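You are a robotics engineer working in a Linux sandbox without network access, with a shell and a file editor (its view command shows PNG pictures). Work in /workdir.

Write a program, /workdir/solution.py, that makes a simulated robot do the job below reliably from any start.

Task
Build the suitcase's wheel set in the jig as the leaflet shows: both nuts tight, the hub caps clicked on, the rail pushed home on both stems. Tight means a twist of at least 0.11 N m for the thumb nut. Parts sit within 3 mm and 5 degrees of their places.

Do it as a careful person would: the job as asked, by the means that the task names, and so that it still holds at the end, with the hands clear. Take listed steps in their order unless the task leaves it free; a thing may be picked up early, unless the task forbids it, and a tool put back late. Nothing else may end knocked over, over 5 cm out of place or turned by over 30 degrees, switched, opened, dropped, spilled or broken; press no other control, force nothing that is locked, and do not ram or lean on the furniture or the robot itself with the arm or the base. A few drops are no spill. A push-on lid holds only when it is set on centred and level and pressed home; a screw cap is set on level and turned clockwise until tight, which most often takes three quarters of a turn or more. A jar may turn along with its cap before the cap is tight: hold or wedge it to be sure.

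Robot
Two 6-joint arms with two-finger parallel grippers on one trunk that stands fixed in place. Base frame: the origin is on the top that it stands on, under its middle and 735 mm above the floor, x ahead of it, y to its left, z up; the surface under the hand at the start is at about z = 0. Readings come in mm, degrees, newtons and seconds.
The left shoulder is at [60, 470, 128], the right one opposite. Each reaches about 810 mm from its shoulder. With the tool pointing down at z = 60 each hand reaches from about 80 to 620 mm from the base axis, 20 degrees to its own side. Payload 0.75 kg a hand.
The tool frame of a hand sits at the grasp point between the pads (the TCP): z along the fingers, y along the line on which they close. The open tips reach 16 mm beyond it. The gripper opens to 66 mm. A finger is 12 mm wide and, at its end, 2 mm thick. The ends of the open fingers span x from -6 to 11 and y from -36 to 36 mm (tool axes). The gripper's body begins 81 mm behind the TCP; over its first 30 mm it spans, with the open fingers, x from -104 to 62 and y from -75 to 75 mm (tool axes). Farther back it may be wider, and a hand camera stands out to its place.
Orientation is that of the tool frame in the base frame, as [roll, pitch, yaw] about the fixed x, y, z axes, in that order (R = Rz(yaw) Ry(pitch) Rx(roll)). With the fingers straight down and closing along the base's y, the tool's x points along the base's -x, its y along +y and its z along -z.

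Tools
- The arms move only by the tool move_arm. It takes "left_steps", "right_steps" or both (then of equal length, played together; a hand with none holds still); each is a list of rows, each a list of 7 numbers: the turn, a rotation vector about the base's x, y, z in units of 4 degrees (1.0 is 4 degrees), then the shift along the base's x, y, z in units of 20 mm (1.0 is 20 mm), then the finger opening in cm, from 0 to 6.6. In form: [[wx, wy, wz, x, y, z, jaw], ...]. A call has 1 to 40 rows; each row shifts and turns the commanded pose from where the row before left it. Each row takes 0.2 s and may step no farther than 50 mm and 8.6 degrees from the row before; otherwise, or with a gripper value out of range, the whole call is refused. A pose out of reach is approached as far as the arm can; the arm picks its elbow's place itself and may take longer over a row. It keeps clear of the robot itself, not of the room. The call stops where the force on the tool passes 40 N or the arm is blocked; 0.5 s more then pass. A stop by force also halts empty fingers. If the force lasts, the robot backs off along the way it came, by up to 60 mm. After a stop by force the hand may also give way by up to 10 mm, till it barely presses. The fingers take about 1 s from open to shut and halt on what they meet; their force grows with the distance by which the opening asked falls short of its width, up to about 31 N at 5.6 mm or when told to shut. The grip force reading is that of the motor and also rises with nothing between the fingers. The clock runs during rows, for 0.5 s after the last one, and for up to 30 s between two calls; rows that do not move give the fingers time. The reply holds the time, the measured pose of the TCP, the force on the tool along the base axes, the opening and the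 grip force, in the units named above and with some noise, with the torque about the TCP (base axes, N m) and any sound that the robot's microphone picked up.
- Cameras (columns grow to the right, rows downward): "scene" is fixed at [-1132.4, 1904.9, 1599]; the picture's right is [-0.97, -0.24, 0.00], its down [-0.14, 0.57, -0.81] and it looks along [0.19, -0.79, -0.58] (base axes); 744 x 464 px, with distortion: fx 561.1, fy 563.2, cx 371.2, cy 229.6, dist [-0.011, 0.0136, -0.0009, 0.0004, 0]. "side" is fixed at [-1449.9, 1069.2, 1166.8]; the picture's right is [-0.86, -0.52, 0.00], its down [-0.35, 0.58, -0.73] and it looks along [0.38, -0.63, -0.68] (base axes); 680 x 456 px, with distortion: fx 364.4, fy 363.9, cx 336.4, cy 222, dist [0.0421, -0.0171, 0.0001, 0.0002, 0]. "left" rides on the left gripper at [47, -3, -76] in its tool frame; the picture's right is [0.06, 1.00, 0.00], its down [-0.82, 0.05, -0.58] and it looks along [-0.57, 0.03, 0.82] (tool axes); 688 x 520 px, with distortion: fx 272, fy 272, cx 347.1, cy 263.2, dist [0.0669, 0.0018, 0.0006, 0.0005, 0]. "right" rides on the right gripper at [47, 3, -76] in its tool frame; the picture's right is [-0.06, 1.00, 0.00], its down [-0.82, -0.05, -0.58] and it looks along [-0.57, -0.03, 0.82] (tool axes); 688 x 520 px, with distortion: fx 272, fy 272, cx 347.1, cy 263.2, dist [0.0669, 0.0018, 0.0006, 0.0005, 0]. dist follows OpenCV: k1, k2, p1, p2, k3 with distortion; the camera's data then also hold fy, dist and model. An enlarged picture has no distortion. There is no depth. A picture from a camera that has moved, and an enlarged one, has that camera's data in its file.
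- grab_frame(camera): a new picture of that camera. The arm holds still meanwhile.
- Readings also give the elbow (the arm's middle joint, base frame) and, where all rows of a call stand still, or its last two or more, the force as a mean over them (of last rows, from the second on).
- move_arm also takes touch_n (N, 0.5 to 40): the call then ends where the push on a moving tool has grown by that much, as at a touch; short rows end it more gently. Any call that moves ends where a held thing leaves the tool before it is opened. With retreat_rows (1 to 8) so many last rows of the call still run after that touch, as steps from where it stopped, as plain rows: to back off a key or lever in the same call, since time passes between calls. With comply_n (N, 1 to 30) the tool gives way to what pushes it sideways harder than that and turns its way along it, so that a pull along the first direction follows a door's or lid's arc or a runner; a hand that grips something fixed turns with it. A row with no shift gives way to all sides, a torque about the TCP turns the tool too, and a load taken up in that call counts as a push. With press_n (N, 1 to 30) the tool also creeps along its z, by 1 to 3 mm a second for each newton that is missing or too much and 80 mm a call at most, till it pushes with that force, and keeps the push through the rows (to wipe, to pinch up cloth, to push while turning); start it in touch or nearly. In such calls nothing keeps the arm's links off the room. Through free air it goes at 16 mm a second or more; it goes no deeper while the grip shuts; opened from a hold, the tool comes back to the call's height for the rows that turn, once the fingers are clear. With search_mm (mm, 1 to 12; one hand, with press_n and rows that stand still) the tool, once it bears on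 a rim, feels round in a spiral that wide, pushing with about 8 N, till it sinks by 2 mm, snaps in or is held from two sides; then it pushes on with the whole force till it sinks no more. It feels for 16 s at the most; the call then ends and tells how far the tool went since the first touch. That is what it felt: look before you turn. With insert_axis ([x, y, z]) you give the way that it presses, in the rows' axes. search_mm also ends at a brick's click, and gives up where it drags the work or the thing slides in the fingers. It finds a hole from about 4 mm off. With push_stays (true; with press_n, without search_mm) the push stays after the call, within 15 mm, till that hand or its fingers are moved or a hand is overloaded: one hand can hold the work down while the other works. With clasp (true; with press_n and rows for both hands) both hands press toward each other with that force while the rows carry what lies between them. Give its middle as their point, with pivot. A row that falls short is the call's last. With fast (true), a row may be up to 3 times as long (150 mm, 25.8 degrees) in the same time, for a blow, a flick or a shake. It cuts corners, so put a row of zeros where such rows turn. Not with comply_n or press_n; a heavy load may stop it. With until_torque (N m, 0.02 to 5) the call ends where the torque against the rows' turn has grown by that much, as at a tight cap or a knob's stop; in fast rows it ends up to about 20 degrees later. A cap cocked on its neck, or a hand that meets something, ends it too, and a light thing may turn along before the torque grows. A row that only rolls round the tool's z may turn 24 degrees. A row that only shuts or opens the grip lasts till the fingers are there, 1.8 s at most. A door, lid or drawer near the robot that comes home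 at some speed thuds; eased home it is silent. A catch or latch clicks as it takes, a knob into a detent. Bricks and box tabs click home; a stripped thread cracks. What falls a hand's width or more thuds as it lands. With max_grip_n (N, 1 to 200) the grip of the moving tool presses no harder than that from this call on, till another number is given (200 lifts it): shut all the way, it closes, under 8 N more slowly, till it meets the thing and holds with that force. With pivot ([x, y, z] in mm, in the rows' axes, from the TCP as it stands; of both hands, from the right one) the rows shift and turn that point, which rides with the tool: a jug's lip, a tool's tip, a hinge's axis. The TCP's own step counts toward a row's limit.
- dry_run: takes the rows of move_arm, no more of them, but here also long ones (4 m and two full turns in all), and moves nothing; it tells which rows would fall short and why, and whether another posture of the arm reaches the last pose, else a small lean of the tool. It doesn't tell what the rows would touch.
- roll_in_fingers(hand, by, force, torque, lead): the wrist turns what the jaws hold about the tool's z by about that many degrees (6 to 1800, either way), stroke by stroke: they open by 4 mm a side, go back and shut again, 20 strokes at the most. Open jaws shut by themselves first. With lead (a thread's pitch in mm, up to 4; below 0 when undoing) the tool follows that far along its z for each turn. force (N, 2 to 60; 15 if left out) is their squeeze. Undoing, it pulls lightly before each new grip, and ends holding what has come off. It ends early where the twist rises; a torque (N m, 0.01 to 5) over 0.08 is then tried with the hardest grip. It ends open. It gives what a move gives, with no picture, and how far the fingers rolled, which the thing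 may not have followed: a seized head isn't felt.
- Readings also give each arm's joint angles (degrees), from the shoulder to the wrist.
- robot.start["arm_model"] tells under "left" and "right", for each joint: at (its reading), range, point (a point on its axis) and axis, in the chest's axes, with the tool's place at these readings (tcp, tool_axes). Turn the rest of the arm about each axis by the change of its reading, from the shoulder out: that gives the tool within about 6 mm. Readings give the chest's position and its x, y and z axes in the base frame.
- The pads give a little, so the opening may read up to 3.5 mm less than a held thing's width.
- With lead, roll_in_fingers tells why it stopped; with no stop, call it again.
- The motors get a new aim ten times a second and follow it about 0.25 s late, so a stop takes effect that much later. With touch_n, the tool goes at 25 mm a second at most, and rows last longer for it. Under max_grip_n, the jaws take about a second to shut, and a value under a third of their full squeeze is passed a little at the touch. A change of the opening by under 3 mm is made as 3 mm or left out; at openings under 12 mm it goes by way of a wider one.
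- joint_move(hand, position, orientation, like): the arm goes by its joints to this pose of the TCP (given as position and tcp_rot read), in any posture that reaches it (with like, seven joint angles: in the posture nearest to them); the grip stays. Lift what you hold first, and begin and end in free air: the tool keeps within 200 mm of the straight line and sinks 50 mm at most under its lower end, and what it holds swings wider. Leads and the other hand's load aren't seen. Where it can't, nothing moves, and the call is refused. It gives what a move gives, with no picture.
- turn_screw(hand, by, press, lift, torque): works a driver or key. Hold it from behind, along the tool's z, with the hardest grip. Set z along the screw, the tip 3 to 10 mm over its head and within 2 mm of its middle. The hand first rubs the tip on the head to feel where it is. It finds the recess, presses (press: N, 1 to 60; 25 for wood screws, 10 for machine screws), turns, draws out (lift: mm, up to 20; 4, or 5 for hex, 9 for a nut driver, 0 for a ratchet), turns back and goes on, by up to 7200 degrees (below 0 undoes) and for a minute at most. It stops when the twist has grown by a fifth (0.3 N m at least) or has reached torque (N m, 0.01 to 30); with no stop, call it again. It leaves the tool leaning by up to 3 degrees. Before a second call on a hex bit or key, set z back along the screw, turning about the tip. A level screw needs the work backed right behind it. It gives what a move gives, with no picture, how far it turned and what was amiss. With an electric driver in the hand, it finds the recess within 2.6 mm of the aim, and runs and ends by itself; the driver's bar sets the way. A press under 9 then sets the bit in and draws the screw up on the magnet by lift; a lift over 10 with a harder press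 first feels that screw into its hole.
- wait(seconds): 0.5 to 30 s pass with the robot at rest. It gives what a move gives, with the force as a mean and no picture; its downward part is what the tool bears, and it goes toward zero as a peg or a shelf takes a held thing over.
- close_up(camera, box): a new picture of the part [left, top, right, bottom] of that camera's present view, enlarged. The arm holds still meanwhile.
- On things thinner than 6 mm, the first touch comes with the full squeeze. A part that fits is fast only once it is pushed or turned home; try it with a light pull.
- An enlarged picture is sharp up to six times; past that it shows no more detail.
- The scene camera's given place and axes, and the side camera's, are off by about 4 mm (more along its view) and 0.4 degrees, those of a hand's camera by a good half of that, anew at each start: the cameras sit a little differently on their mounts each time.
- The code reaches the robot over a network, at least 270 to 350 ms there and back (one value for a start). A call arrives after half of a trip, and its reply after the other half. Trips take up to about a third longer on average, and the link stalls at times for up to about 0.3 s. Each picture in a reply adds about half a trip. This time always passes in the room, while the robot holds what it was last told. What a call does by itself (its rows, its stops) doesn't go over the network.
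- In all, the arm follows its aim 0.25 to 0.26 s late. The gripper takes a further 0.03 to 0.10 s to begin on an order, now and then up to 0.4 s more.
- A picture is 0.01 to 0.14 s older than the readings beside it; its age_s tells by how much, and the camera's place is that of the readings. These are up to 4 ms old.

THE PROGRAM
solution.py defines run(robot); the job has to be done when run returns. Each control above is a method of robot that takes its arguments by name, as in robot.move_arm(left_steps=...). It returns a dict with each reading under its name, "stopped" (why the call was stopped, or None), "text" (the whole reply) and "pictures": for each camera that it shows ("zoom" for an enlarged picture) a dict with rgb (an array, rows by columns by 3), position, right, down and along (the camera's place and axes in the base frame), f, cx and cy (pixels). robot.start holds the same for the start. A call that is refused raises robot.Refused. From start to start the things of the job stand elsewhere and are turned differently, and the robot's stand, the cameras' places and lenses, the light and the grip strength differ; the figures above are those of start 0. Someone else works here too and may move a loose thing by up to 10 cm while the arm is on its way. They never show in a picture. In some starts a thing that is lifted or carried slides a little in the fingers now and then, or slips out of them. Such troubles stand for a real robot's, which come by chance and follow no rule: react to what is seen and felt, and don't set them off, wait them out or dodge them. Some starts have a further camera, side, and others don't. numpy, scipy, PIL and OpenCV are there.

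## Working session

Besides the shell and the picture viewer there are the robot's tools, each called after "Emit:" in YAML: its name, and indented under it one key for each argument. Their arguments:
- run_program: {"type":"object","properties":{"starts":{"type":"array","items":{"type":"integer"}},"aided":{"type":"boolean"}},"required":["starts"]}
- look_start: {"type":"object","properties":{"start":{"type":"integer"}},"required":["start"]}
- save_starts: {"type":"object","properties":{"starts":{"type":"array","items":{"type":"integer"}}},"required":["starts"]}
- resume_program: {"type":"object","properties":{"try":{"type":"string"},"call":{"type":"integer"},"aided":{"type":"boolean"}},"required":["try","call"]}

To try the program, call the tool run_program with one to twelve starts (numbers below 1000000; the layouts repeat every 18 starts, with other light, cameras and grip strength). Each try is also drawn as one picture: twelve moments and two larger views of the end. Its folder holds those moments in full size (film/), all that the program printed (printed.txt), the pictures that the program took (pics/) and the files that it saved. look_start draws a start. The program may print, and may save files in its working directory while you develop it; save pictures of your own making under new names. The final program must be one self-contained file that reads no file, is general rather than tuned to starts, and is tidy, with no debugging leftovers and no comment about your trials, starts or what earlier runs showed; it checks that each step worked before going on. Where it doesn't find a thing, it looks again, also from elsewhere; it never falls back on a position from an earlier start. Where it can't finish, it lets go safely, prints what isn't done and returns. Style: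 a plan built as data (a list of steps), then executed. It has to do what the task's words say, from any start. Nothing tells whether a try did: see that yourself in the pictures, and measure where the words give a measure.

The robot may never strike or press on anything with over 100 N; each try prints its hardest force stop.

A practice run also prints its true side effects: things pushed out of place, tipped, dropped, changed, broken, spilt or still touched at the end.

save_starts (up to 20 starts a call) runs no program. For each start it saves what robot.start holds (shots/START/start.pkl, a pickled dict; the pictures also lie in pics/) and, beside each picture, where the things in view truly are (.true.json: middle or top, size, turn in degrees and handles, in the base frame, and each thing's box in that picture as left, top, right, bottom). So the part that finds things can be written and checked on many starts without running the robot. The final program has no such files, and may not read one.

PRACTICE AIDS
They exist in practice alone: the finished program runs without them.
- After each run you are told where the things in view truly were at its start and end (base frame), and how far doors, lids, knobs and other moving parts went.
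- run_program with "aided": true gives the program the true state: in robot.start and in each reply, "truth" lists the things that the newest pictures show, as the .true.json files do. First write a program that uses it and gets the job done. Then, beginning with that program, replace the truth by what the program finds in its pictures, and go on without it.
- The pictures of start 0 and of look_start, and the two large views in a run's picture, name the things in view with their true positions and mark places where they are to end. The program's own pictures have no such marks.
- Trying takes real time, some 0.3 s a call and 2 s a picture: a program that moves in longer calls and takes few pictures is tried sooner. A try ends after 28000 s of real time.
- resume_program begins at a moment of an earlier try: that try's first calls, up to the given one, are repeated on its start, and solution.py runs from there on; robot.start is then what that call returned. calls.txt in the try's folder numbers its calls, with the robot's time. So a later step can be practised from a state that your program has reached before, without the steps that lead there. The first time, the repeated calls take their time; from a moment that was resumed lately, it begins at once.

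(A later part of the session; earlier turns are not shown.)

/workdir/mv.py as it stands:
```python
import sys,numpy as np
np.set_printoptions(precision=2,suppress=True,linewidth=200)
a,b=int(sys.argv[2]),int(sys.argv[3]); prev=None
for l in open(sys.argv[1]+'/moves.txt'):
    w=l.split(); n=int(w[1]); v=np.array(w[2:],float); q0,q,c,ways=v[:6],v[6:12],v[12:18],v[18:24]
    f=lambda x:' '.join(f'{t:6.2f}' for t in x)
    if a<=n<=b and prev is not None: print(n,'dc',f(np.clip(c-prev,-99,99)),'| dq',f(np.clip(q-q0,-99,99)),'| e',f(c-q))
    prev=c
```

```bash
cd /workdir; grep -A3 "at grasp" runs/019_start0/log.txt | tail -5 | cut -c1-200; ls runs/019_start0/film; ls runs/019_start0/pics | tail -4; tail -12 runs/019_start0/calls.txt; python mv.py runs/019_start0 144 152
```

```text
--
151 at grasp [ 0.19 -0.22 -0.84 -0.24 0.21 0.03]
152 gap 0.00 [ 0.39 -0.65 -1.06 -0.25 0.03 -0.09]
FAILED tempt') else action(job, *arguments)
                                                                   ~~~~~~^^^^^^^^^^^^^^^^^
00_0s.png
01_18s.png
02_38s.png
03_60s.png
04_77s.png
05_98s.png
06_111s.png
07_135s.png
08_189s.png
09_223s.png
10_262s.png
11_304s.png
171_zoom.json
171_zoom.png
176_right.json
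176_right.png
141 286.5 s close_up
142 288.0 s wait
143 289.9 s move_arm
144 292.9 s move_arm
145 293.2 s grab_frame
146 295.1 s move_arm
147 296.7 s move_arm
148 297.9 s move_arm
149 299.2 s move_arm
150 300.4 s move_arm
151 301.8 s move_arm
152 303.6 s move_arm
144 dc -11.90  -3.60  21.38  -0.13 -14.87 -47.47 | dq -11.71  -5.87  20.13  -0.40 -14.26 -46.98 | e  -0.16  -0.14  -0.06   0.09  -0.11  -0.43
146 dc   0.00   3.68   4.76   0.22  -8.45   0.07 | dq  -0.06   3.55   4.91   0.13  -8.43  -0.43 | e  -0.13  -0.05  -0.19   0.20  -0.14   0.10
147 dc   0.00   0.74   0.94   0.00  -2.37   0.25 | dq  -0.04   1.16   0.56   0.18  -1.82   0.13 | e  -0.09  -0.46   0.19   0.02  -0.69   0.22
148 dc   0.00   0.00   0.00   0.00  -0.15   0.00 | dq  -0.05   0.03   0.09  -0.03  -0.82  -0.00 | e  -0.04  -0.49   0.10   0.05  -0.03   0.22
149 dc   0.00   0.00   0.00   0.00   0.82   0.00 | dq  -0.03   0.06   0.13   0.13   0.61   0.19 | e  -0.01  -0.55  -0.03  -0.08   0.18   0.03
150 dc   0.00   0.00   0.00   0.00  -0.73   0.00 | dq  -0.00  -0.05   0.15  -0.02  -0.50   0.02 | e  -0.01  -0.50  -0.19  -0.06  -0.04   0.01
151 dc   0.00   0.44   0.00   0.00   0.00   0.00 | dq  -0.02   0.45  -0.05   0.01  -0.00  -0.02 | e   0.01  -0.51  -0.14  -0.07  -0.04   0.03
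152 dc   0.00   0.00   0.00   0.00   0.00   0.00 | dq   0.03   0.01   0.03  -0.23  -0.03   0.15 | e  -0.03  -0.52  -0.17   0.17  -0.01  -0.12
```

```bash
cd /workdir && ls && wc -l m/*.py && cat m/a_kin.py
```

```text
an1.py
cal1.py
cal2.py
cal3.py
cal4.py
cal5.py
cal6.py
cal7.py
cal8.py
cal9.py
col0.py
cov.py
cv1.py
cv2_.py
cv3.py
cv4.py
cv5.py
fr1.py
fr2.py
fr3.py
fr4.py
fr5.py
hx.py
kin0.py
lay.py
lg.py
lo.sh
m
mk.py
mv.py
pics
pk.py
rect.py
runs
shots
solution.py
src
start0
tile.py
v
x
   98 m/a_kin.py
  255 m/b_vis.py
  272 m/c_arm.py
  169 m/d_world.py
  412 m/e_job.py
   76 m/z_dev.py
 1282 total
"""Build the suitcase's wheel set in its jig.

Both hands first survey the table and calibrate themselves on the round parts that they see.
The left hand ferries what the right one cannot reach; the right hand does the building.
Lengths are in mm and angles in degrees, in the base frame.
"""
from dataclasses import dataclass

import cv2
import numpy as np
from scipy import ndimage
from scipy.optimize import least_squares
from scipy.spatial.transform import Rotation

# ---------------------------------------------------------------- kinematics
# A pose is [x, y, z, yaw, lean about x, lean about y] of the TCP; without lean the tool points down.

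SHOULDERS = {"left": np.array([60.0, 470.0, 128.0]), "right": np.array([60.0, -470.0, 128.0])}
UPPER_ARM, FOREARM, HAND, ELBOW_OFFSET = 305.9, 300.0, 199.75, 11.235
JOINT_LIMITS = np.array([[-170, -100, 6, -170, 8, -168], [170, 67, 172, 170, 122, 168]])
DOWN = np.diag([-1.0, 1.0, -1.0])


def about(axis, angle):
    """Rotation matrices about the axis 1 (y) or 2 (z)."""
    c, s = np.cos(np.radians(angle)), np.sin(np.radians(angle))
    i, j = (axis + 1) % 3, (axis + 2) % 3
    matrix = np.zeros(np.shape(angle) + (3, 3))
    matrix[..., axis, axis], matrix[..., i, i], matrix[..., j, j] = 1, c, c
    matrix[..., i, j], matrix[..., j, i] = -s, s
    return matrix


def rotation(vector):
    return Rotation.from_rotvec(vector, degrees=True).as_matrix()


def unit(angle):
    """Level unit vectors at these headings."""
    a = np.radians(angle)
    return np.stack([np.cos(a), np.sin(a), np.zeros_like(a)], -1)


def heading(vector):
    return np.degrees(np.arctan2(vector[1], vector[0]))


def wrap(angle, period=360):
    return (angle + period / 2) % period - period / 2


def apart(a, b):
    """Level distance between points."""
    return np.linalg.norm(np.asarray(a)[..., :2] - np.asarray(b)[..., :2], axis=-1)


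def make_pose(point, yaw=0.0, lean=(0.0, 0.0)):
    return np.array([*point, yaw, *lean], float)


def at_height(pose, z):
    return np.array([*pose[:2], z, *pose[3:]], float)


def axes_of(pose):
    return rotation([pose[4], pose[5], 0]) @ about(2, pose[3]) @ DOWN


def pose_of(point, axes, near_yaw):
    normal = np.cross([0, 0, -1], axes[:, 2])
    lean = normal / max(np.linalg.norm(normal), 1e-9) * np.degrees(np.arccos(np.clip(-axes[2, 2], -1, 1)))
    yaw = heading((rotation(-lean) @ axes @ DOWN)[:, 0])
    return make_pose(point, near_yaw + wrap(yaw - near_yaw), lean[:2])


def forward(side, joints):
    """The TCP's place and axes for one set of joint angles, or for many."""
    q = np.moveaxis(joints, -1, 0)
    waist = about(2, q[0])
    forearm = waist @ about(1, q[1] + q[2])
    axes = forearm @ about(2, q[3]) @ about(1, q[4]) @ about(2, q[5])
    elbow = SHOULDERS[side] + UPPER_ARM * (waist @ about(1, q[1] + ELBOW_OFFSET))[..., 2]
    return elbow + FOREARM * forearm[..., 2] + HAND * axes[..., 2], axes


def inverse(side, point, axes):
    """Joint angles with the elbow up; out of reach, the arm is stretched toward the point."""
    wrist = point - HAND * axes[:, 2] - SHOULDERS[side]
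    span = min(np.linalg.norm(wrist), UPPER_ARM + FOREARM - 0.01)
    slope = np.degrees(np.arctan2(np.hypot(*wrist[:2]), wrist[2]))
    upper = np.degrees(np.arccos((UPPER_ARM**2 + span**2 - FOREARM**2) / (2 * UPPER_ARM * span)))
    lower = np.degrees(np.arccos((FOREARM**2 + span**2 - UPPER_ARM**2) / (2 * FOREARM * span)))
    waist, shoulder = heading(wrist), slope - upper - ELBOW_OFFSET
    m = (about(2, waist) @ about(1, slope + lower)).T @ axes
    return np.array([waist, shoulder, slope + lower - shoulder, heading(m[:, 2]),
                     np.degrees(np.arccos(np.clip(m[2, 2], -1, 1))), heading([-m[2, 0], m[2, 1]])])
```

```bash
cd /workdir && cat m/c_arm.py
```

```text
# ---------------------------------------------------------------- the arms

CAMERA_PLACES = {"left": np.array([47.0, -2.8, -75.8]), "right": np.array([47.0, 2.8, -75.8])}
CAMERA_AXES = {side: Rotation.from_euler("xyz", [-35.1, 0, turn], degrees=True).as_matrix()
               for side, turn in (("left", 86.56), ("right", 93.44))}
FULL_OPENING = 66.0
SHOULDER_STIFFNESS, ELBOW_STIFFNESS, ELBOW_FRICTION = 3000.0, 5000.0, 3000.0  # N mm a degree, and N mm


class Arm:
    """One soft arm, driven in true poses.

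    A joint truly stands at its reading plus a constant offset, and trails its command by a lag
    that depends on the way it last turned. Every command is sent ahead by that lag.
    """

    def __init__(self, robot, side):
        self.robot, self.side = robot, side
        self.errors = np.zeros(13)  # six joint offsets, the camera's shift and tilt on its mount, the arm's tilt
        self.skew = (np.zeros(3), np.eye(3))  # how the pictures' data differ from the readings
        self.lags = {1: np.array([0.15, -0.25, 0.1, 0.2, 0.3, 0.1]),
                     -1: np.array([-0.15, -2.15, -1.0, -0.2, -0.25, -0.2])}
        self.cast = np.zeros(2)
        self.opening = FULL_OPENING
        self.read(robot.start)
        self.forget()

    def read(self, reply):
        self.reply = reply
        axes = Rotation.from_euler("xyz", reply[self.side + "_tcp_rot"], degrees=True).as_matrix()
        self.reading = (np.array(reply[self.side + "_position"], float), axes)
        self.joints = inverse(self.side, *self.reading)
        self.gap = reply[self.side + "_finger_gap"]

    def tool_at(self, joints, errors=None):
        """The true place and axes of the tool at these readings."""
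        errors = self.errors if errors is None else errors
        point, axes = forward(self.side, joints + errors[:6])
        tilt, shoulder = rotation([*errors[11:], 0]), SHOULDERS[self.side]
        return shoulder + (point - shoulder) @ tilt.T, tilt @ axes

    def pose_at(self, joints):
        return pose_of(*self.tool_at(joints), joints[0] - joints[5])

    @property
    def pose(self):
        return self.pose_at(self.joints)

    def joints_for(self, pose):
        tilt, shoulder = rotation([*self.errors[11:], 0]), SHOULDERS[self.side]
        return inverse(self.side, shoulder + (pose[:3] - shoulder) @ tilt, tilt.T @ axes_of(pose)) - self.errors[:6]

    def reaches(self, pose, elbow=24):
        q = self.joints_for(pose)
        within = np.all(q > JOINT_LIMITS[0]) and np.all(q < JOINT_LIMITS[1])
        return bool(within and q[2] > elbow and abs(q[0] - pose[3]) < JOINT_LIMITS[1, 5])

    def bearing_to(self, point):
        return heading(np.asarray(point)[:2] - SHOULDERS[self.side][:2])

    def lag(self, joints, ways):
        """The lag of joints that turn these ways; the shoulder sags the more the farther it reaches."""
        reach = apart(forward(self.side, joints)[0], SHOULDERS[self.side])
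        return np.where(ways > 0, self.lags[1], self.lags[-1]) - [0, 0.0025 * (reach - 400), 0, 0, 0, 0]

    def rows(self, commands, longest=49.0, widest=8.5):
        """Rows that lead from the present command through these."""
        rows, (point, axes) = [], forward(self.side, self.sent)
        for command in commands:
            new_point, new_axes = forward(self.side, command)
            shift = new_point - point
            turn = Rotation.from_matrix(new_axes @ axes.T).as_rotvec(degrees=True)
            n = int(max(np.linalg.norm(shift) / longest, np.linalg.norm(turn) / widest)) + 1
            rows += [[*(turn / n / 4).tolist(), *(shift / n / 20).tolist(), self.opening / 10]] * n
            point, axes = new_point, new_axes
        return rows

    def send(self, commands, **options):
        """Play joint commands; False if they were cut short."""
        rows = self.rows(np.array(commands) + self.push)
        for first in range(0, len(rows), 40):
            self.read(self.robot.move_arm(**{self.side + "_steps": rows[first:first + 40]}, **options))
            if self.reply["stopped"] or "out of reach" in self.reply["text"]:
                self.forget()
                return False
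        self.command, self.sent = commands[-1].copy(), commands[-1] + self.push
        return True

    def forget(self):
        """The command is no longer known: take it to be the reading until the next restart."""
        self.command, self.sent, self.goal = self.joints.copy(), self.joints.copy(), self.pose
        self.ways, self.push, self.lost = np.zeros(6), np.zeros(6), True

    def restart(self, pose):
        """Go to a nearby pose in free air by an absolute command."""
        goal = self.joints_for(pose)
        ways = np.where(goal > self.joints, 1, -1)
        command = goal + self.lag(goal, ways)
        point, axes = forward(self.side, command)
        try:
            self.read(self.robot.joint_move(
                hand=self.side, position=point.tolist(), like=list(self.reply[self.side + "_joint angles"]),
                orientation=Rotation.from_matrix(axes).as_euler("xyz", degrees=True).tolist()))
        except self.robot.Refused:
            return
        self.command, self.sent, self.goal = command, command, pose
        self.ways, self.push, self.lost = ways, np.zeros(6), False

    def move(self, *poses, step=40.0, onward=False, rest=0, **options):
        """Follow straight lines, from where the hand is or, to keep up a push, onward from its last goal."""
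        path, self.push = [self.goal if onward else self.pose], np.zeros(6)
        for pose in poses:
            change = pose - path[-1]
            n = int(max(np.linalg.norm(change[:3]) / step, np.linalg.norm(change[3:]) / min(8, step))) + 1
            path += [path[-1] + change * k / n for k in range(1, n + 1)]
        path.insert(-1, 0.25 * path[-2] + 0.75 * path[-1])
        expected, commands = self.joints_for(path[0]), [self.command]
        for pose in path[1:]:
            goal = self.joints_for(pose)
            turning = abs(goal - expected) > 0.1
            ways = np.where(turning, np.sign(goal - expected), self.ways)
            if np.any((ways != self.ways)[1:3]):
                commands.append(np.where(ways != self.ways, expected + 0.8 * self.lag(goal, ways), commands[-1]))
            commands.append(np.where(turning, goal + self.lag(goal, ways), commands[-1]))
            expected, self.ways = np.where(turning, goal, expected), ways
        self.goal = path[-1]
        return self.send(commands[1:] + commands[-1:] * rest, **options)

    def permits(self, *poses):
        """Whether the robot's own body leaves room for these poses."""
        rows = self.rows([self.joints_for(pose) for pose in poses], 500, 60)
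        return "short by" not in self.robot.dry_run(**{self.side + "_steps": rows})["text"]

    def relax(self):
        """Stop pushing: put every command in the middle of its joint's play."""
        self.ways, self.push, self.goal = np.zeros(6), np.zeros(6), self.pose
        self.send([self.joints + (self.lag(self.joints, np.ones(6)) + self.lag(self.joints, -np.ones(6))) / 2])

    def press(self, force=0.0, dip=0.0):
        """Bear down with about this force, or dip by this much if nothing is in the way.

        Only the shoulder and the elbow are wound up, so a blocked hand stays upright and in its place.
        """
        reach = apart(self.pose, SHOULDERS[self.side])
        overhang = reach - UPPER_ARM * np.sin(np.radians(self.joints[1] + ELBOW_OFFSET))
        push = np.array([0, force * reach / SHOULDER_STIFFNESS + np.degrees(dip / reach),
                         max(force * overhang - ELBOW_FRICTION, 0) / ELBOW_STIFFNESS, 0, 0, 0])
        change, self.push = push - self.push, push
        return self.send([self.command - change * share for share in (0.75, 0.5, 0.25, 0, 0, 0)])

    def stir(self, radius, laps=3):
        """Swing the tool's tip out and back in a spiral, with the wrist."""
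        phases = np.linspace(0, 1, 12 * laps + 1)
        swing = np.degrees(radius / HAND) * np.sin(np.pi * phases) ** 0.5
        turns = np.zeros((len(phases), 6))
        turns[:, 3], turns[:, 4] = swing * np.cos(2 * np.pi * laps * phases), swing * np.sin(2 * np.pi * laps * phases)
        return self.send(self.command + turns)

    def carried(self, point, joints=None):
        """Where a point of the tool frame is."""
        tcp, axes = self.tool_at(self.joints if joints is None else joints)
        return tcp + axes @ point

    def approach(self, pose, point, lift, within=0.5):
        """Set a point of the tool down where it is in this pose.

        The hand stops a little short, the wrist, which has the finest steps, takes aim,
        and the shoulder alone lowers it the rest of the way.
        """
        target, raised = pose[:3] + axes_of(pose) @ point, self.joints_for(pose)
        raised[1] -= np.degrees(lift / apart(pose, SHOULDERS[self.side]))
        if not self.move(self.pose_at(raised), step=10, rest=1):
            return False
        self.lags[1][1] += 0.4 * np.clip((self.command - self.joints - self.lag(self.joints, np.ones(6)))[1], -0.3, 0.3)
        for attempt in range(8):
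            here = self.carried(point)
            rates = np.column_stack([self.carried(point, self.joints + 0.1 * np.eye(6)[j]) - here for j in (1, 3, 4)]) * 10
            turns = np.linalg.solve(rates, target - here)
            astray = abs(turns) * np.linalg.norm(rates, axis=0) > within + 0.03 * attempt
            if attempt == 7 or not astray[1:].any():
                break
            command = self.command.copy()
            for j, turn in zip(np.array([3, 4])[astray[1:]], turns[1:][astray[1:]]):
                way = self.ways[j] = np.sign(turn)
                command[j] = way * max(way * (self.joints[j] + turn + self.lags[way][j]), way * command[j] + 0.15)
            if not self.send([command] * 2):
                return False
        reached, command = self.joints.copy(), self.command.copy()
        reached[1] += turns[0]
        command[1], self.ways[1] = (reached + self.lag(reached, np.ones(6)))[1], 1
        self.goal = self.pose_at(reached)
        return self.send([self.command + (command - self.command) * k / 3 for k in (1, 2, 3)])

    def grip(self, opening, **options):
        self.opening = min(opening, FULL_OPENING)
        self.send([self.command] * 2, **options)
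        return self.gap

    def cameras(self, joints, errors):
        """The true place and axes of the hand's camera."""
        point, axes = self.tool_at(joints, errors)
        return point + axes @ (CAMERA_PLACES[self.side] + errors[6:9]), axes @ rotation([*errors[9:11], 0]) @ CAMERA_AXES[self.side]

    def joints_in(self, picture):
        """The joint readings at the moment of a picture, from the camera's data."""
        u, _, v = np.linalg.svd(camera_axes(picture))
        axes = self.skew[1].T @ u @ v @ CAMERA_AXES[self.side].T
        return inverse(self.side, picture["position"] - self.skew[0] - axes @ CAMERA_PLACES[self.side], axes)

    def view_of(self, picture):
        return View(picture, self.cast, *self.cameras(self.joints_in(picture), self.errors))

    def picture(self):
        return self.robot.grab_frame(camera=self.side)["pictures"][self.side]

    def look(self, picture=None):
        picture = picture or self.picture()
        self.joints = self.joints_in(picture)
        return self.view_of(picture)

    def look_closely(self, point, radius):
        """An enlarged view of a level circle."""
        whole = View(self.robot.start["pictures"][self.side], self.cast, *self.cameras(self.joints, self.errors))
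        pixels = whole.project(point + radius * unit(np.arange(0, 360, 30)))
        size = np.array(whole.rgb.shape[1::-1]) - 2
        half = size / 2 * np.clip(np.max(np.ptp(pixels, axis=0) / size), 0.17, 1)
        middle = np.clip((pixels.min(0) + pixels.max(0)) / 2, half, size - half)
        box = np.concatenate([middle - half, middle + half]).round().astype(int).tolist()
        return self.look(self.robot.close_up(camera=self.side, box=box)["pictures"]["zoom"])

    def calibrate(self, shots):
        """Find the errors that make the landmarks in all (reading, picture) pairs fall together."""
        pictures = [picture for _, picture in shots]
        self.cast = colour_cast(pictures)
        turns = [camera_axes(p) @ (axes @ CAMERA_AXES[self.side]).T for (_, axes), p in shots]
        shifts = [p["position"] - point - axes @ CAMERA_PLACES[self.side] for (point, axes), p in shots]
        self.skew = (np.median(shifts, 0), Rotation.from_matrix(turns).mean().as_matrix())
        joints = np.array([self.joints_in(p) for p in pictures])
        doubt = np.array([1, 1, 1, 3, 3, 3, 3, 3, 3, 0.25, 0.25, 0.6, 0.6])
        for gates in ((45, 30, 20, 12, 6), (6, 3, 2)):
            marks = []
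            for shot, picture in enumerate(pictures):
                plan = Plan.below(self.view_of(picture))
                marks += [(shot, k, fit.centre[2], *(fit.centre - plan.view.place) @ plan.view.axes)
                          for k, kind in enumerate(LANDMARKS) for fit in detect(plan, kind)]
            shot, kind, z, *rays = np.array(marks).reshape(-1, 6).T
            shot, rays = shot.astype(int), np.transpose(rays)
            ranges = np.linalg.norm(rays, axis=1)

            def landmarks(errors):
                places, axes = self.cameras(joints, errors)
                ways = np.einsum("nij,nj->ni", axes[shot], rays)
                return (places[shot] + ways * ((z - places[shot, 2]) / ways[:, 2])[:, None])[:, :2]

            def misfit(errors):
                points = landmarks(errors)
                return np.concatenate([((points[i] - points[j]) * weights).ravel(), 0.1 * errors / doubt])

            for gate in gates:
                points = landmarks(self.errors)
                close = (apart(points[:, None], points[None]) < gate) & (kind[:, None] == kind)
                i, j = np.nonzero(np.triu(close, 1))
                weights = (300 / np.hypot(ranges[i], ranges[j]) / np.sqrt(close.sum(1)[i]))[:, None]
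                self.errors = least_squares(misfit, self.errors, loss="soft_l1", f_scale=gate / 20).x
        paired = np.union1d(i, j)
        return kind[paired], landmarks(self.errors)[paired], np.median(abs(misfit(self.errors)))


def camera_axes(picture):
    return np.column_stack([picture[key] for key in ("right", "down", "along")])
```

```bash
cd /workdir && cat m/e_job.py
```

```text
# ---------------------------------------------------------------- the job

SURVEY = {
    "right": [(330, -430, 250, 15, -20, 20), (310, -430, 250, 0, -10, 20), (100, -250, 250, -15, 10, 10),
              (150, -200, 250, 15, -10, 20), (220, -90, 250, 15, 10, 20), (310, -90, 250, 135, -20, -20),
              (250, -200, 250, 105, -20, 0), (100, -330, 250, 105, -20, -10), (330, -420, 250, 105, -20, -20),
              (460, -310, 250, 120, -20, -20), (470, -180, 250, 120, -20, -20), (380, -130, 150, 120, -10, -15),
              (260, -120, 150, 90, 15, 0), (330, -60, 130, 10, 10, -15), (420, -240, 140, 60, 0, -20),
              (260, -240, 140, -30, 20, 20), (400, -340, 150, -60, -20, 0), (300, -330, 160, -100, 0, 15),
              (400, -280, 120, 0, 0, 0), (400, -110, 120, 0, 0, 0), (330, -220, 260, 0, -20, -20), (250, -20, 110, 60, 0, 0)],
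    "left": [(260, 220, 250, -15, 0, 20), (210, 230, 250, -15, -10, 20), (240, 20, 250, 15, -10, 20),
             (310, 100, 250, 30, -10, 20), (370, 120, 250, 0, -10, 20), (410, 120, 250, 0, -20, 20),
             (470, 130, 250, 60, -20, -10), (350, 80, 150, 10, 0, -20), (260, 60, 140, 30, 15, 0),
             (200, 40, 130, -10, -15, -10), (240, 0, 150, -60, 0, 15), (330, 20, 150, -110, -15, 0),
             (330, 60, 130, -150, 0, -10)]}
PARKING = {"left": make_pose((280, 380, 300), -20), "right": make_pose((300, -420, 230), 10)}

AXLE_FOOT = 12.0  # heights of each part's foot in the finished set
AXLE_TIP = AXLE_FOOT + AXLE.height
LOWER_WHEEL, LEG_SEAT, UPPER_WHEEL, WASHER_SEAT, NUT_SEAT, CAP_SEAT = 20.0, 33.0, 46.0, 59.0, 63.0, 63.0


class Setback(Exception):
    """Something went wrong that another try may put right."""


@dataclass
class Hold:
    """A thing in a hand."""
    thing: Thing
    foot: np.ndarray  # in the tool frame
    yaw: float  # the thing's turn less the tool's
    pitch: float  # the tool's lean about its y at which the thing is level

    def pose_for(self, foot, yaw):
        """The pose, at this turn of the tool, that puts the thing's foot there."""
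        pose = make_pose(foot, yaw, self.pitch * unit(yaw - 90)[:2])
        pose[:3] -= axes_of(pose) @ self.foot
        return pose


class Job:
    def __init__(self, robot):
        self.robot = robot
        self.arms = {side: Arm(robot, side) for side in ("left", "right")}
        self.arm = self.arms["right"]
        self.busy = None

    def note(self, *words):
        pass

    # -- getting about

    def high(self, arm, pose, z=TRAVEL):
        """This pose at travelling height, drawn in toward the shoulder as far as need be."""
        pose = at_height(pose, max(z, pose[2]))
        while arm.joints_for(pose)[2] < 28:
            pose[:3] -= 4 * unit(arm.bearing_to(pose))
        return pose

    def rise(self, arm):
        here = arm.pose
        if here[2] < TRAVEL - 10:
            clear = here + [*(-min(HOVER, TRAVEL - here[2]) * axes_of(here)[:, 2]), 0, 0, 0]
            arm.move(self.high(arm, clear, 0), self.high(arm, clear), step=25)
        if arm.lost:
            arm.restart(self.high(arm, arm.pose + [0, 0, 5, 0, 0, 0]))

    def travel(self, arm, pose):
        """Go to a pose over the top of everything, with the other arm out of the way."""
        if self.busy not in (arm, None):
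            self.park(self.busy)
        self.busy = arm
        if apart(arm.pose, pose) > 12 or abs(arm.pose[3] - pose[3]) > 12 or arm.lost:
            self.rise(arm)
            arrived = arm.move(self.high(arm, pose), pose, rest=1)
        else:
            arrived = arm.move(pose, step=25, rest=1)
        if not arrived:
            raise Setback("the arm was stopped on its way")

    def park(self, arm):
        self.rise(arm)
        parking = PARKING[arm.side]
        over = self.high(arm, (arm.pose + parking) / 2, parking[2])
        arm.move(self.high(arm, arm.pose, 220), over, parking)

    # -- the survey

    def survey(self):
        left = self.arms["left"]
        left.restart(self.high(left, left.pose, 300))
        left.move(PARKING["left"])
        pictures, marks = {}, {}
        for side in ("left", "right"):
            arm, shots = self.arms[side], []
            if side == "left":
                self.park(self.arms["right"])
            for pose in SURVEY[side]:
                self.travel(arm, np.array(pose, float))
                shots.append((arm.reading, arm.picture()))
            *marks[side], misfit = arm.calibrate(shots)
            pictures[side] = [picture for _, picture in shots]
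            self.note("calibrated", side, len(marks[side][0]), misfit, arm.errors)
        self.align_arms(marks)
        plans = {side: [Plan.below(self.arms[side].view_of(p)) for p in pictures[side]] for side in pictures}
        jig = find_jig([fit for plan in plans["right"] for fit in detect(plan, SCREW)])
        if jig is None:
            raise Setback("the jig was not found")
        self.middle, self.yaw = jig
        self.stations = self.middle * [1, 1, 0] + POCKET_PLACES @ about(2, self.yaw).T
        self.bench = Bench(plans["right"] + plans["left"])
        self.note("jig", self.middle, self.yaw, [(t.kind.name, *t.foot[:2].round().tolist()) for t in self.bench.things])

    def align_arms(self, marks):
        """Turn each arm's world about its shoulder until the landmarks that both saw fall together."""
        def swung(side, angle):
            shoulder = SHOULDERS[side][:2]
            return (marks[side][1] - shoulder) @ about(2, angle)[:2, :2].T + shoulder

        angles = np.zeros(2)
        for gate in (40, 15, 5):
            near = apart(swung("left", angles[0])[:, None], swung("right", angles[1])[None]) < gate
            i, j = np.nonzero(near & (marks["left"][0][:, None] == marks["right"][0]))
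            angles = least_squares(lambda a: np.append(swung("left", a[0])[i] - swung("right", a[1])[j], 0.3 * a),
                                   angles, loss="soft_l1").x
        self.arms["left"].errors[0] += angles[0]
        self.arms["right"].errors[0] += angles[1]
        self.note("aligned", angles, len(i))

    # -- finding and taking loose parts

    def sight(self, view, thing):
        """Update a loose thing from a view; how far it has moved, or None if it does not show."""
        kind = thing.kind
        others = [t for t in self.bench.things if t.kind is kind and t is not thing]
        plan = Plan.around(view, thing.foot, 150, thing.foot[2] + kind.face)
        fits = [f for f in detect(plan, kind) if all(apart(f.centre, t.foot) > 10 for t in others)
                and apart(f.centre, self.stations).min() > 30]
        if not fits:
            return None
        fit = min(fits, key=lambda f: apart(f.centre, thing.foot))
        moved = apart(fit.centre, thing.foot)
        thing.foot, thing.yaw = fit.centre - [0, 0, kind.face], fit.yaw
        self.note("sight", kind.name, thing.foot, moved, fit.growth, fit.share)
        return moved

    def choose_grasp(self, thing, upright):
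        arms = [self.arm] if upright else self.arms.values()
        options = sorted((grasp[0] + (0.5 if arm is not self.busy else 0), arm.side, *grasp[1:])
                         for arm in arms for grasp in grasps(self.bench, arm, thing, upright))
        for cost, side, *grasp in options[:25]:
            arm, pose = self.arms[side], grasp_pose(thing, *grasp)
            if upright and cost > 6:
                break
            cramped = min(apart(pose, (0, 0)), apart(pose, SHOULDERS[side])) < 240
            if not cramped or arm.permits(self.high(arm, arm.pose), self.high(arm, hover_over(pose)), hover_over(pose), pose):
                self.note("grasp", thing.kind.name, side, cost, np.array(grasp))
                return arm, grasp
        return None, None

    def pick(self, thing, upright=True):
        """Take a thing; None if the right hand cannot take it upright."""
        for _ in range(4):
            arm, grasp = self.choose_grasp(thing, upright)
            if arm is None:
                return None
            yaw = thing.yaw
            arm.opening = FULL_OPENING
            self.travel(arm, hover_over(grasp_pose(thing, *grasp)))
            moved = self.sight(arm.look(), thing)
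            if moved is None:
                raise Setback(f"a {thing.kind.name} is not where it was")
            if moved < 10 and (thing.kind is not LEG or abs(wrap(thing.yaw - yaw)) < 8):
                if thing.kind is LEG:
                    grasp[0] += wrap(thing.yaw - yaw)
                return arm, self.close_on(arm, thing, grasp_pose(thing, *grasp))
        raise Setback(f"a {thing.kind.name} keeps moving")

    def close_on(self, arm, thing, pose):
        kind = thing.kind
        arm.opening = opening_for(kind)
        back = -np.append(axes_of(pose)[:, 2], [0, 0, 0])
        arm.move(pose + max(kind.height - kind.tips + 6, 12) * back, step=20)
        arm.approach(pose, np.array([0, 0, FINGERTIP]), 5)
        self.note("at grasp", arm.pose - pose)
        if arm.pose[2] - pose[2] > 3.5:
            raise Setback(f"the fingers did not get down round the {kind.name}")
        arm.grip(0)
        self.note("gap", arm.gap, arm.pose - pose)
        if not -5 < arm.gap - kind.width < 2:
            raise Setback(f"the {kind.name} is not in the fingers")
        axes = axes_of(arm.pose)
        foot = (thing.foot - arm.pose[:3]) @ axes
        pitch = np.degrees(np.arcsin(-axes[2, 0]))
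        hold = Hold(thing, foot * [1, 0, 1], thing.yaw - arm.pose[3], pitch)
        self.bench.things.remove(thing)
        self.check_hold(arm, hold)
        return hold

    def check_hold(self, arm, hold):
        """Measure where the thing sits in the fingers."""
        kind = hold.thing.kind
        if not -5 < arm.gap - kind.width < 2:
            raise Setback(f"the {kind.name} has slipped out")
        outline, colour, face = kind.outline, kind.colour, kind.face
        view = arm.look_closely(arm.carried(hold.foot) + [0, 0, face], np.linalg.norm(outline.points, axis=1).max() + 8)
        guess = arm.carried(hold.foot) + [0, 0, face]
        fit = view.fit(outline, colour, guess, arm.pose[3] + hold.yaw, 3.0)
        self.note("hold", kind.name, hold.foot, "z", guess[2] - face, fit and ((fit.centre - guess), fit.yaw - arm.pose[3] - hold.yaw, fit.growth, fit.share))
        if fit and fit.share > 0.35:
            hold.foot = (fit.centre - [0, 0, face] - arm.pose[:3]) @ axes_of(arm.pose)
            hold.yaw = fit.yaw - arm.pose[3]

    def let_go(self, arm, hold):
        arm.relax()
        arm.grip(hold.thing.kind.width + 12)

    def set_down(self, arm, hold):
        """Put a held thing on a free spot where the right hand can work on it upright."""
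        thing, options = hold.thing, []
        spots = np.moveaxis(np.mgrid[120:520:12, -500:110:12, :1], 0, -1).reshape(-1, 3).astype(float)
        room, reach = self.bench.room(spots + [0, 0, 2]), apart(spots, SHOULDERS["right"])
        fine = (room > thing.kind.width / 2 + 8) & (reach > 260) & (reach < 530) & (apart(spots, (0, 0)) > 170)
        costs = apart(spots, arm.pose) / 300 - np.minimum(room, 60) / 15
        for spot, cost in sorted(zip(spots[fine].tolist(), costs[fine]), key=lambda option: option[1]):
            for turn in (0, -25, 25, -50, 50, -90, 90, -140, 140):
                yaw = arm.bearing_to(spot) + turn + (180 if hold.pitch < -3 else 0)
                pose = hold.pose_for(spot, arm.bearing_to(spot) + wrap(yaw - arm.bearing_to(spot)))
                if arm.reaches(pose, 32) and arm.reaches(hover_over(pose), 28):
                    middles, radii = Thing(thing.kind, np.array(spot), yaw + hold.yaw).discs()
                    hand = pose[:3] + hand_points(opening_for(thing.kind)) @ axes_of(pose).T
                    tight = max(0, 14 - (self.bench.room(middles) - radii).min()) + max(0, 8 - self.bench.room(hand).min())
                    options.append((cost + tight + abs(turn) / 100, spot, pose.tolist()))
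            if len(options) > 150:
                break
        if not options:
            raise Setback("there is no free spot")
        cost, spot, pose = min(options)
        pose = np.array(pose)
        self.note("set down", spot, cost, pose)
        self.travel(arm, hover_over(pose))
        if arm.gap < thing.kind.width - 5:
            raise Setback(f"the {thing.kind.name} has slipped out")
        arm.move(pose + [0, 0, 10, 0, 0, 0], step=20)
        arm.move(pose - [0, 0, 1.5, 0, 0, 0], step=5)
        thing.foot, thing.yaw = arm.carried(hold.foot) * [1, 1, 0], arm.pose[3] + hold.yaw
        self.let_go(arm, hold)
        self.bench.things.append(thing)

    def bring_in(self, thing):
        """Ferry a thing to where the right hand can work on it upright."""
        taken = self.pick(thing, upright=False)
        if taken is None:
            raise Setback(f"a {thing.kind.name} is out of reach")
        self.set_down(*taken)

    def next_loose(self, kind):
        loose = [t for t in self.bench.things if t.kind is kind and t.foot[2] < BOARD_TOP + 2]
        if not loose:
            raise Setback(f"no {kind.name} was found")
        return min(loose, key=lambda t: apart(t.foot, SHOULDERS["right"]))

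    def fetch(self, thing):
        """Take a thing upright in the right hand."""
        for _ in range(3):
            taken = self.pick(thing)
            if taken:
                return taken[1]
            self.bring_in(thing)
        raise Setback(f"a {thing.kind.name} cannot be taken")

    # -- putting parts together

    def height_of(self, hold):
        return self.arm.carried(hold.foot)[2]

    def engage(self, hold, station, rim, yaws, stir=0.0):
        """Set the held thing on a rim at a station, trying each turn of the tool, until it goes a little way in."""
        arm, kind = self.arm, hold.thing.kind
        clear = (BOARD_TOP if kind is AXLE else AXLE_TIP) + 20
        for attempt, yaw in enumerate(yaws):
            target = self.stations[station] + [0, 0, rim - 0.5] + (attempt > 1 and not stir) * unit(180 + 100 * (attempt - 2))
            self.travel(arm, hold.pose_for([*target[:2], clear], yaw))
            self.check_hold(arm, hold)
            if kind is LEG:
                yaw += wrap(self.yaw - hold.yaw - yaw)
            arm.approach(hold.pose_for(target, yaw), hold.foot, 5)
            self.note("engaged", arm.carried(hold.foot) - target)
            arm.press(dip=5)
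            self.note("dipped", arm.carried(hold.foot) - target)
            if stir and self.height_of(hold) > rim - 2.5:
                arm.stir(stir)
                self.note("stirred", arm.carried(hold.foot) - target)
            if self.height_of(hold) < rim - 2.5:
                return
            arm.relax()
            arm.move(hold.pose_for([*target[:2], clear], yaw), step=8)
        raise Setback(f"the {kind.name} does not go in")

    def sink(self, hold, foot, force=0.0, step=5.0):
        """Go straight on down to this height of the foot and bear on it; how much too high the foot stays."""
        arm = self.arm
        arm.move(at_height(arm.goal, foot - (axes_of(arm.goal) @ hold.foot)[2]), step=step, onward=True)
        if force:
            arm.press(force)
        self.feel("sunk", hold, foot)
        return self.height_of(hold) - foot

    def feel(self, what, hold, foot):
        arm = self.arm
        self.note(what, foot, "excess", self.height_of(hold) - foot, "off", (arm.pose - arm.goal)[[0, 1, 3, 4, 5]], "e", arm.sent - arm.joints,
                  np.array(arm.reply.get("right_mean force", arm.reply["right_contact_force"])).round(), arm.gap)

    def inspect(self, kind, place, foot, yaw=0.0):
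        """Where a part's foot is, from two views; None if it does not show."""
        arm, centre = self.arm, np.array([*place[:2], foot + kind.face])
        arm.opening = FULL_OPENING
        above = make_pose((*place[:2], centre[2] + 30), arm.pose[3])
        if apart(place, self.stations).min() < 10:
            above[2] = max(above[2], AXLE_TIP + FINGERTIP + 10)
        arm.move(at_height(arm.pose, above[2]), step=15)
        system, sums, fits = np.zeros((3, 3)), np.zeros(3), []
        for shift in (-10, 38):
            arm.move(above + [*shift * unit(above[3]), 0, 0, 0], step=25, rest=2)
            view = arm.look_closely(centre, np.linalg.norm(kind.outline.points, axis=1).max() + 10)
            fit = view.fit(kind.outline, kind.colour, centre, yaw, 4.0)
            self.note("view", kind.name, fit and (fit.centre - centre, fit.yaw - yaw, fit.growth, fit.share))
            if fit is None or fit.share < 0.3:
                return None
            ray = (fit.centre - view.place) / np.linalg.norm(fit.centre - view.place)
            across = np.eye(3) - np.outer(ray, ray)
            system, sums = system + across, sums + across @ view.place
        fit.centre = np.linalg.solve(system, sums) - [0, 0, kind.face]
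        self.note("inspect", kind.name, fit.centre - [*place[:2], foot])
        return fit

    def seat_axle(self, station):
        arm, hold = self.arm, self.fetch(self.next_loose(AXLE))
        self.engage(hold, station, BOARD_TOP, self.yaw + np.array([0, 20, 40, 10, 30, 50, 0, 20, 40]), stir=3)
        self.sink(hold, AXLE_FOOT, 4)
        self.let_go(arm, hold)
        fit = self.inspect(AXLE, self.stations[station], AXLE_FOOT)
        self.stations[station, :2] = fit.centre[:2]

    def slide_on(self, kind, station, seat):
        arm, hold = self.arm, self.fetch(self.next_loose(kind))
        yaw = self.yaw
        if kind is LEG:
            yaw = 40 + wrap(self.yaw - hold.yaw - 40)
        self.engage(hold, station, AXLE_TIP, [yaw] * 6)
        for foot in np.append(np.arange(AXLE_TIP - 12, seat + 6, -14), seat + 1):
            if self.sink(hold, foot) > 4:
                arm.stir(2, 2)
                self.feel("stirred", hold, foot)
        self.let_go(arm, hold)
        fit = self.inspect(kind, self.stations[station], seat, self.yaw)
        self.stations[station, :2] = fit.centre[:2]

    def press_wheel(self, station, seat):
        arm, hold = self.arm, self.fetch(self.next_loose(WHEEL))
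        self.engage(hold, station, seat + BEARING.height, [self.yaw] * 6)
        self.sink(hold, seat + 3)
        for force in (6, 12, 18, 24):
            arm.press(force)
            self.feel(f"pressed {force}", hold, seat)
        self.let_go(arm, hold)
        self.inspect(WHEEL, self.stations[station], seat)
        fit = self.inspect(BEARING, self.stations[station], seat)
        self.stations[station, :2] = fit.centre[:2]

    def screw_nut(self, station):
        arm, hold = self.arm, self.fetch(self.next_loose(NUT))
        self.engage(hold, station, AXLE_TIP + 3, [self.yaw + 40] * 3)
        self.sink(hold, AXLE_TIP - 2, 4)
        for _ in range(4):
            arm.read(self.robot.roll_in_fingers(hand="right", by=1800, force=15, torque=0.2, lead=1.25))
            self.note("rolled", arm.pose, arm.gap)
            if "twist" in arm.reply["text"]:
                break
        arm.forget()
        arm.opening = arm.gap
        self.inspect(NUT, self.stations[station], NUT_SEAT)

    def click_cap(self, station):
        arm, hold = self.arm, self.fetch(self.next_loose(CAP))
        self.engage(hold, station, NUT_SEAT + NUT.height, [self.yaw] * 3)
        self.sink(hold, CAP_SEAT + 2)
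        for force in (6, 12, 18, 24):
            arm.press(force)
            self.feel(f"pressed {force}", hold, CAP_SEAT)
        self.let_go(arm, hold)
        self.inspect(CAP, self.stations[station], CAP_SEAT)


BOTH = (0, 1)
PLAN = [("survey the bench", Job.survey, ())]
PLAN += [(f"axle {n + 1} in its pocket", Job.seat_axle, (n,)) for n in BOTH]
for n in BOTH:
    PLAN += [(f"lower bearing {n + 1}", Job.slide_on, (BEARING, n, LOWER_WHEEL)), (f"lower wheel {n + 1}", Job.press_wheel, (n, LOWER_WHEEL))]
PLAN += [(f"leg {n + 1}", Job.slide_on, (LEG, n, LEG_SEAT)) for n in BOTH]
for n in BOTH:
    PLAN += [(f"upper bearing {n + 1}", Job.slide_on, (BEARING, n, UPPER_WHEEL)), (f"upper wheel {n + 1}", Job.press_wheel, (n, UPPER_WHEEL))]
PLAN += [(f"washer {n + 1}", Job.slide_on, (WASHER, n, WASHER_SEAT)) for n in BOTH]
PLAN += [(f"thumb nut {n + 1}", Job.screw_nut, (n,)) for n in BOTH]
PLAN += [(f"hub cap {n + 1}", Job.click_cap, (n,)) for n in BOTH]


def run(robot):
    job = Job(robot)
    for name, action, arguments in PLAN:
        action(job, *arguments)
```

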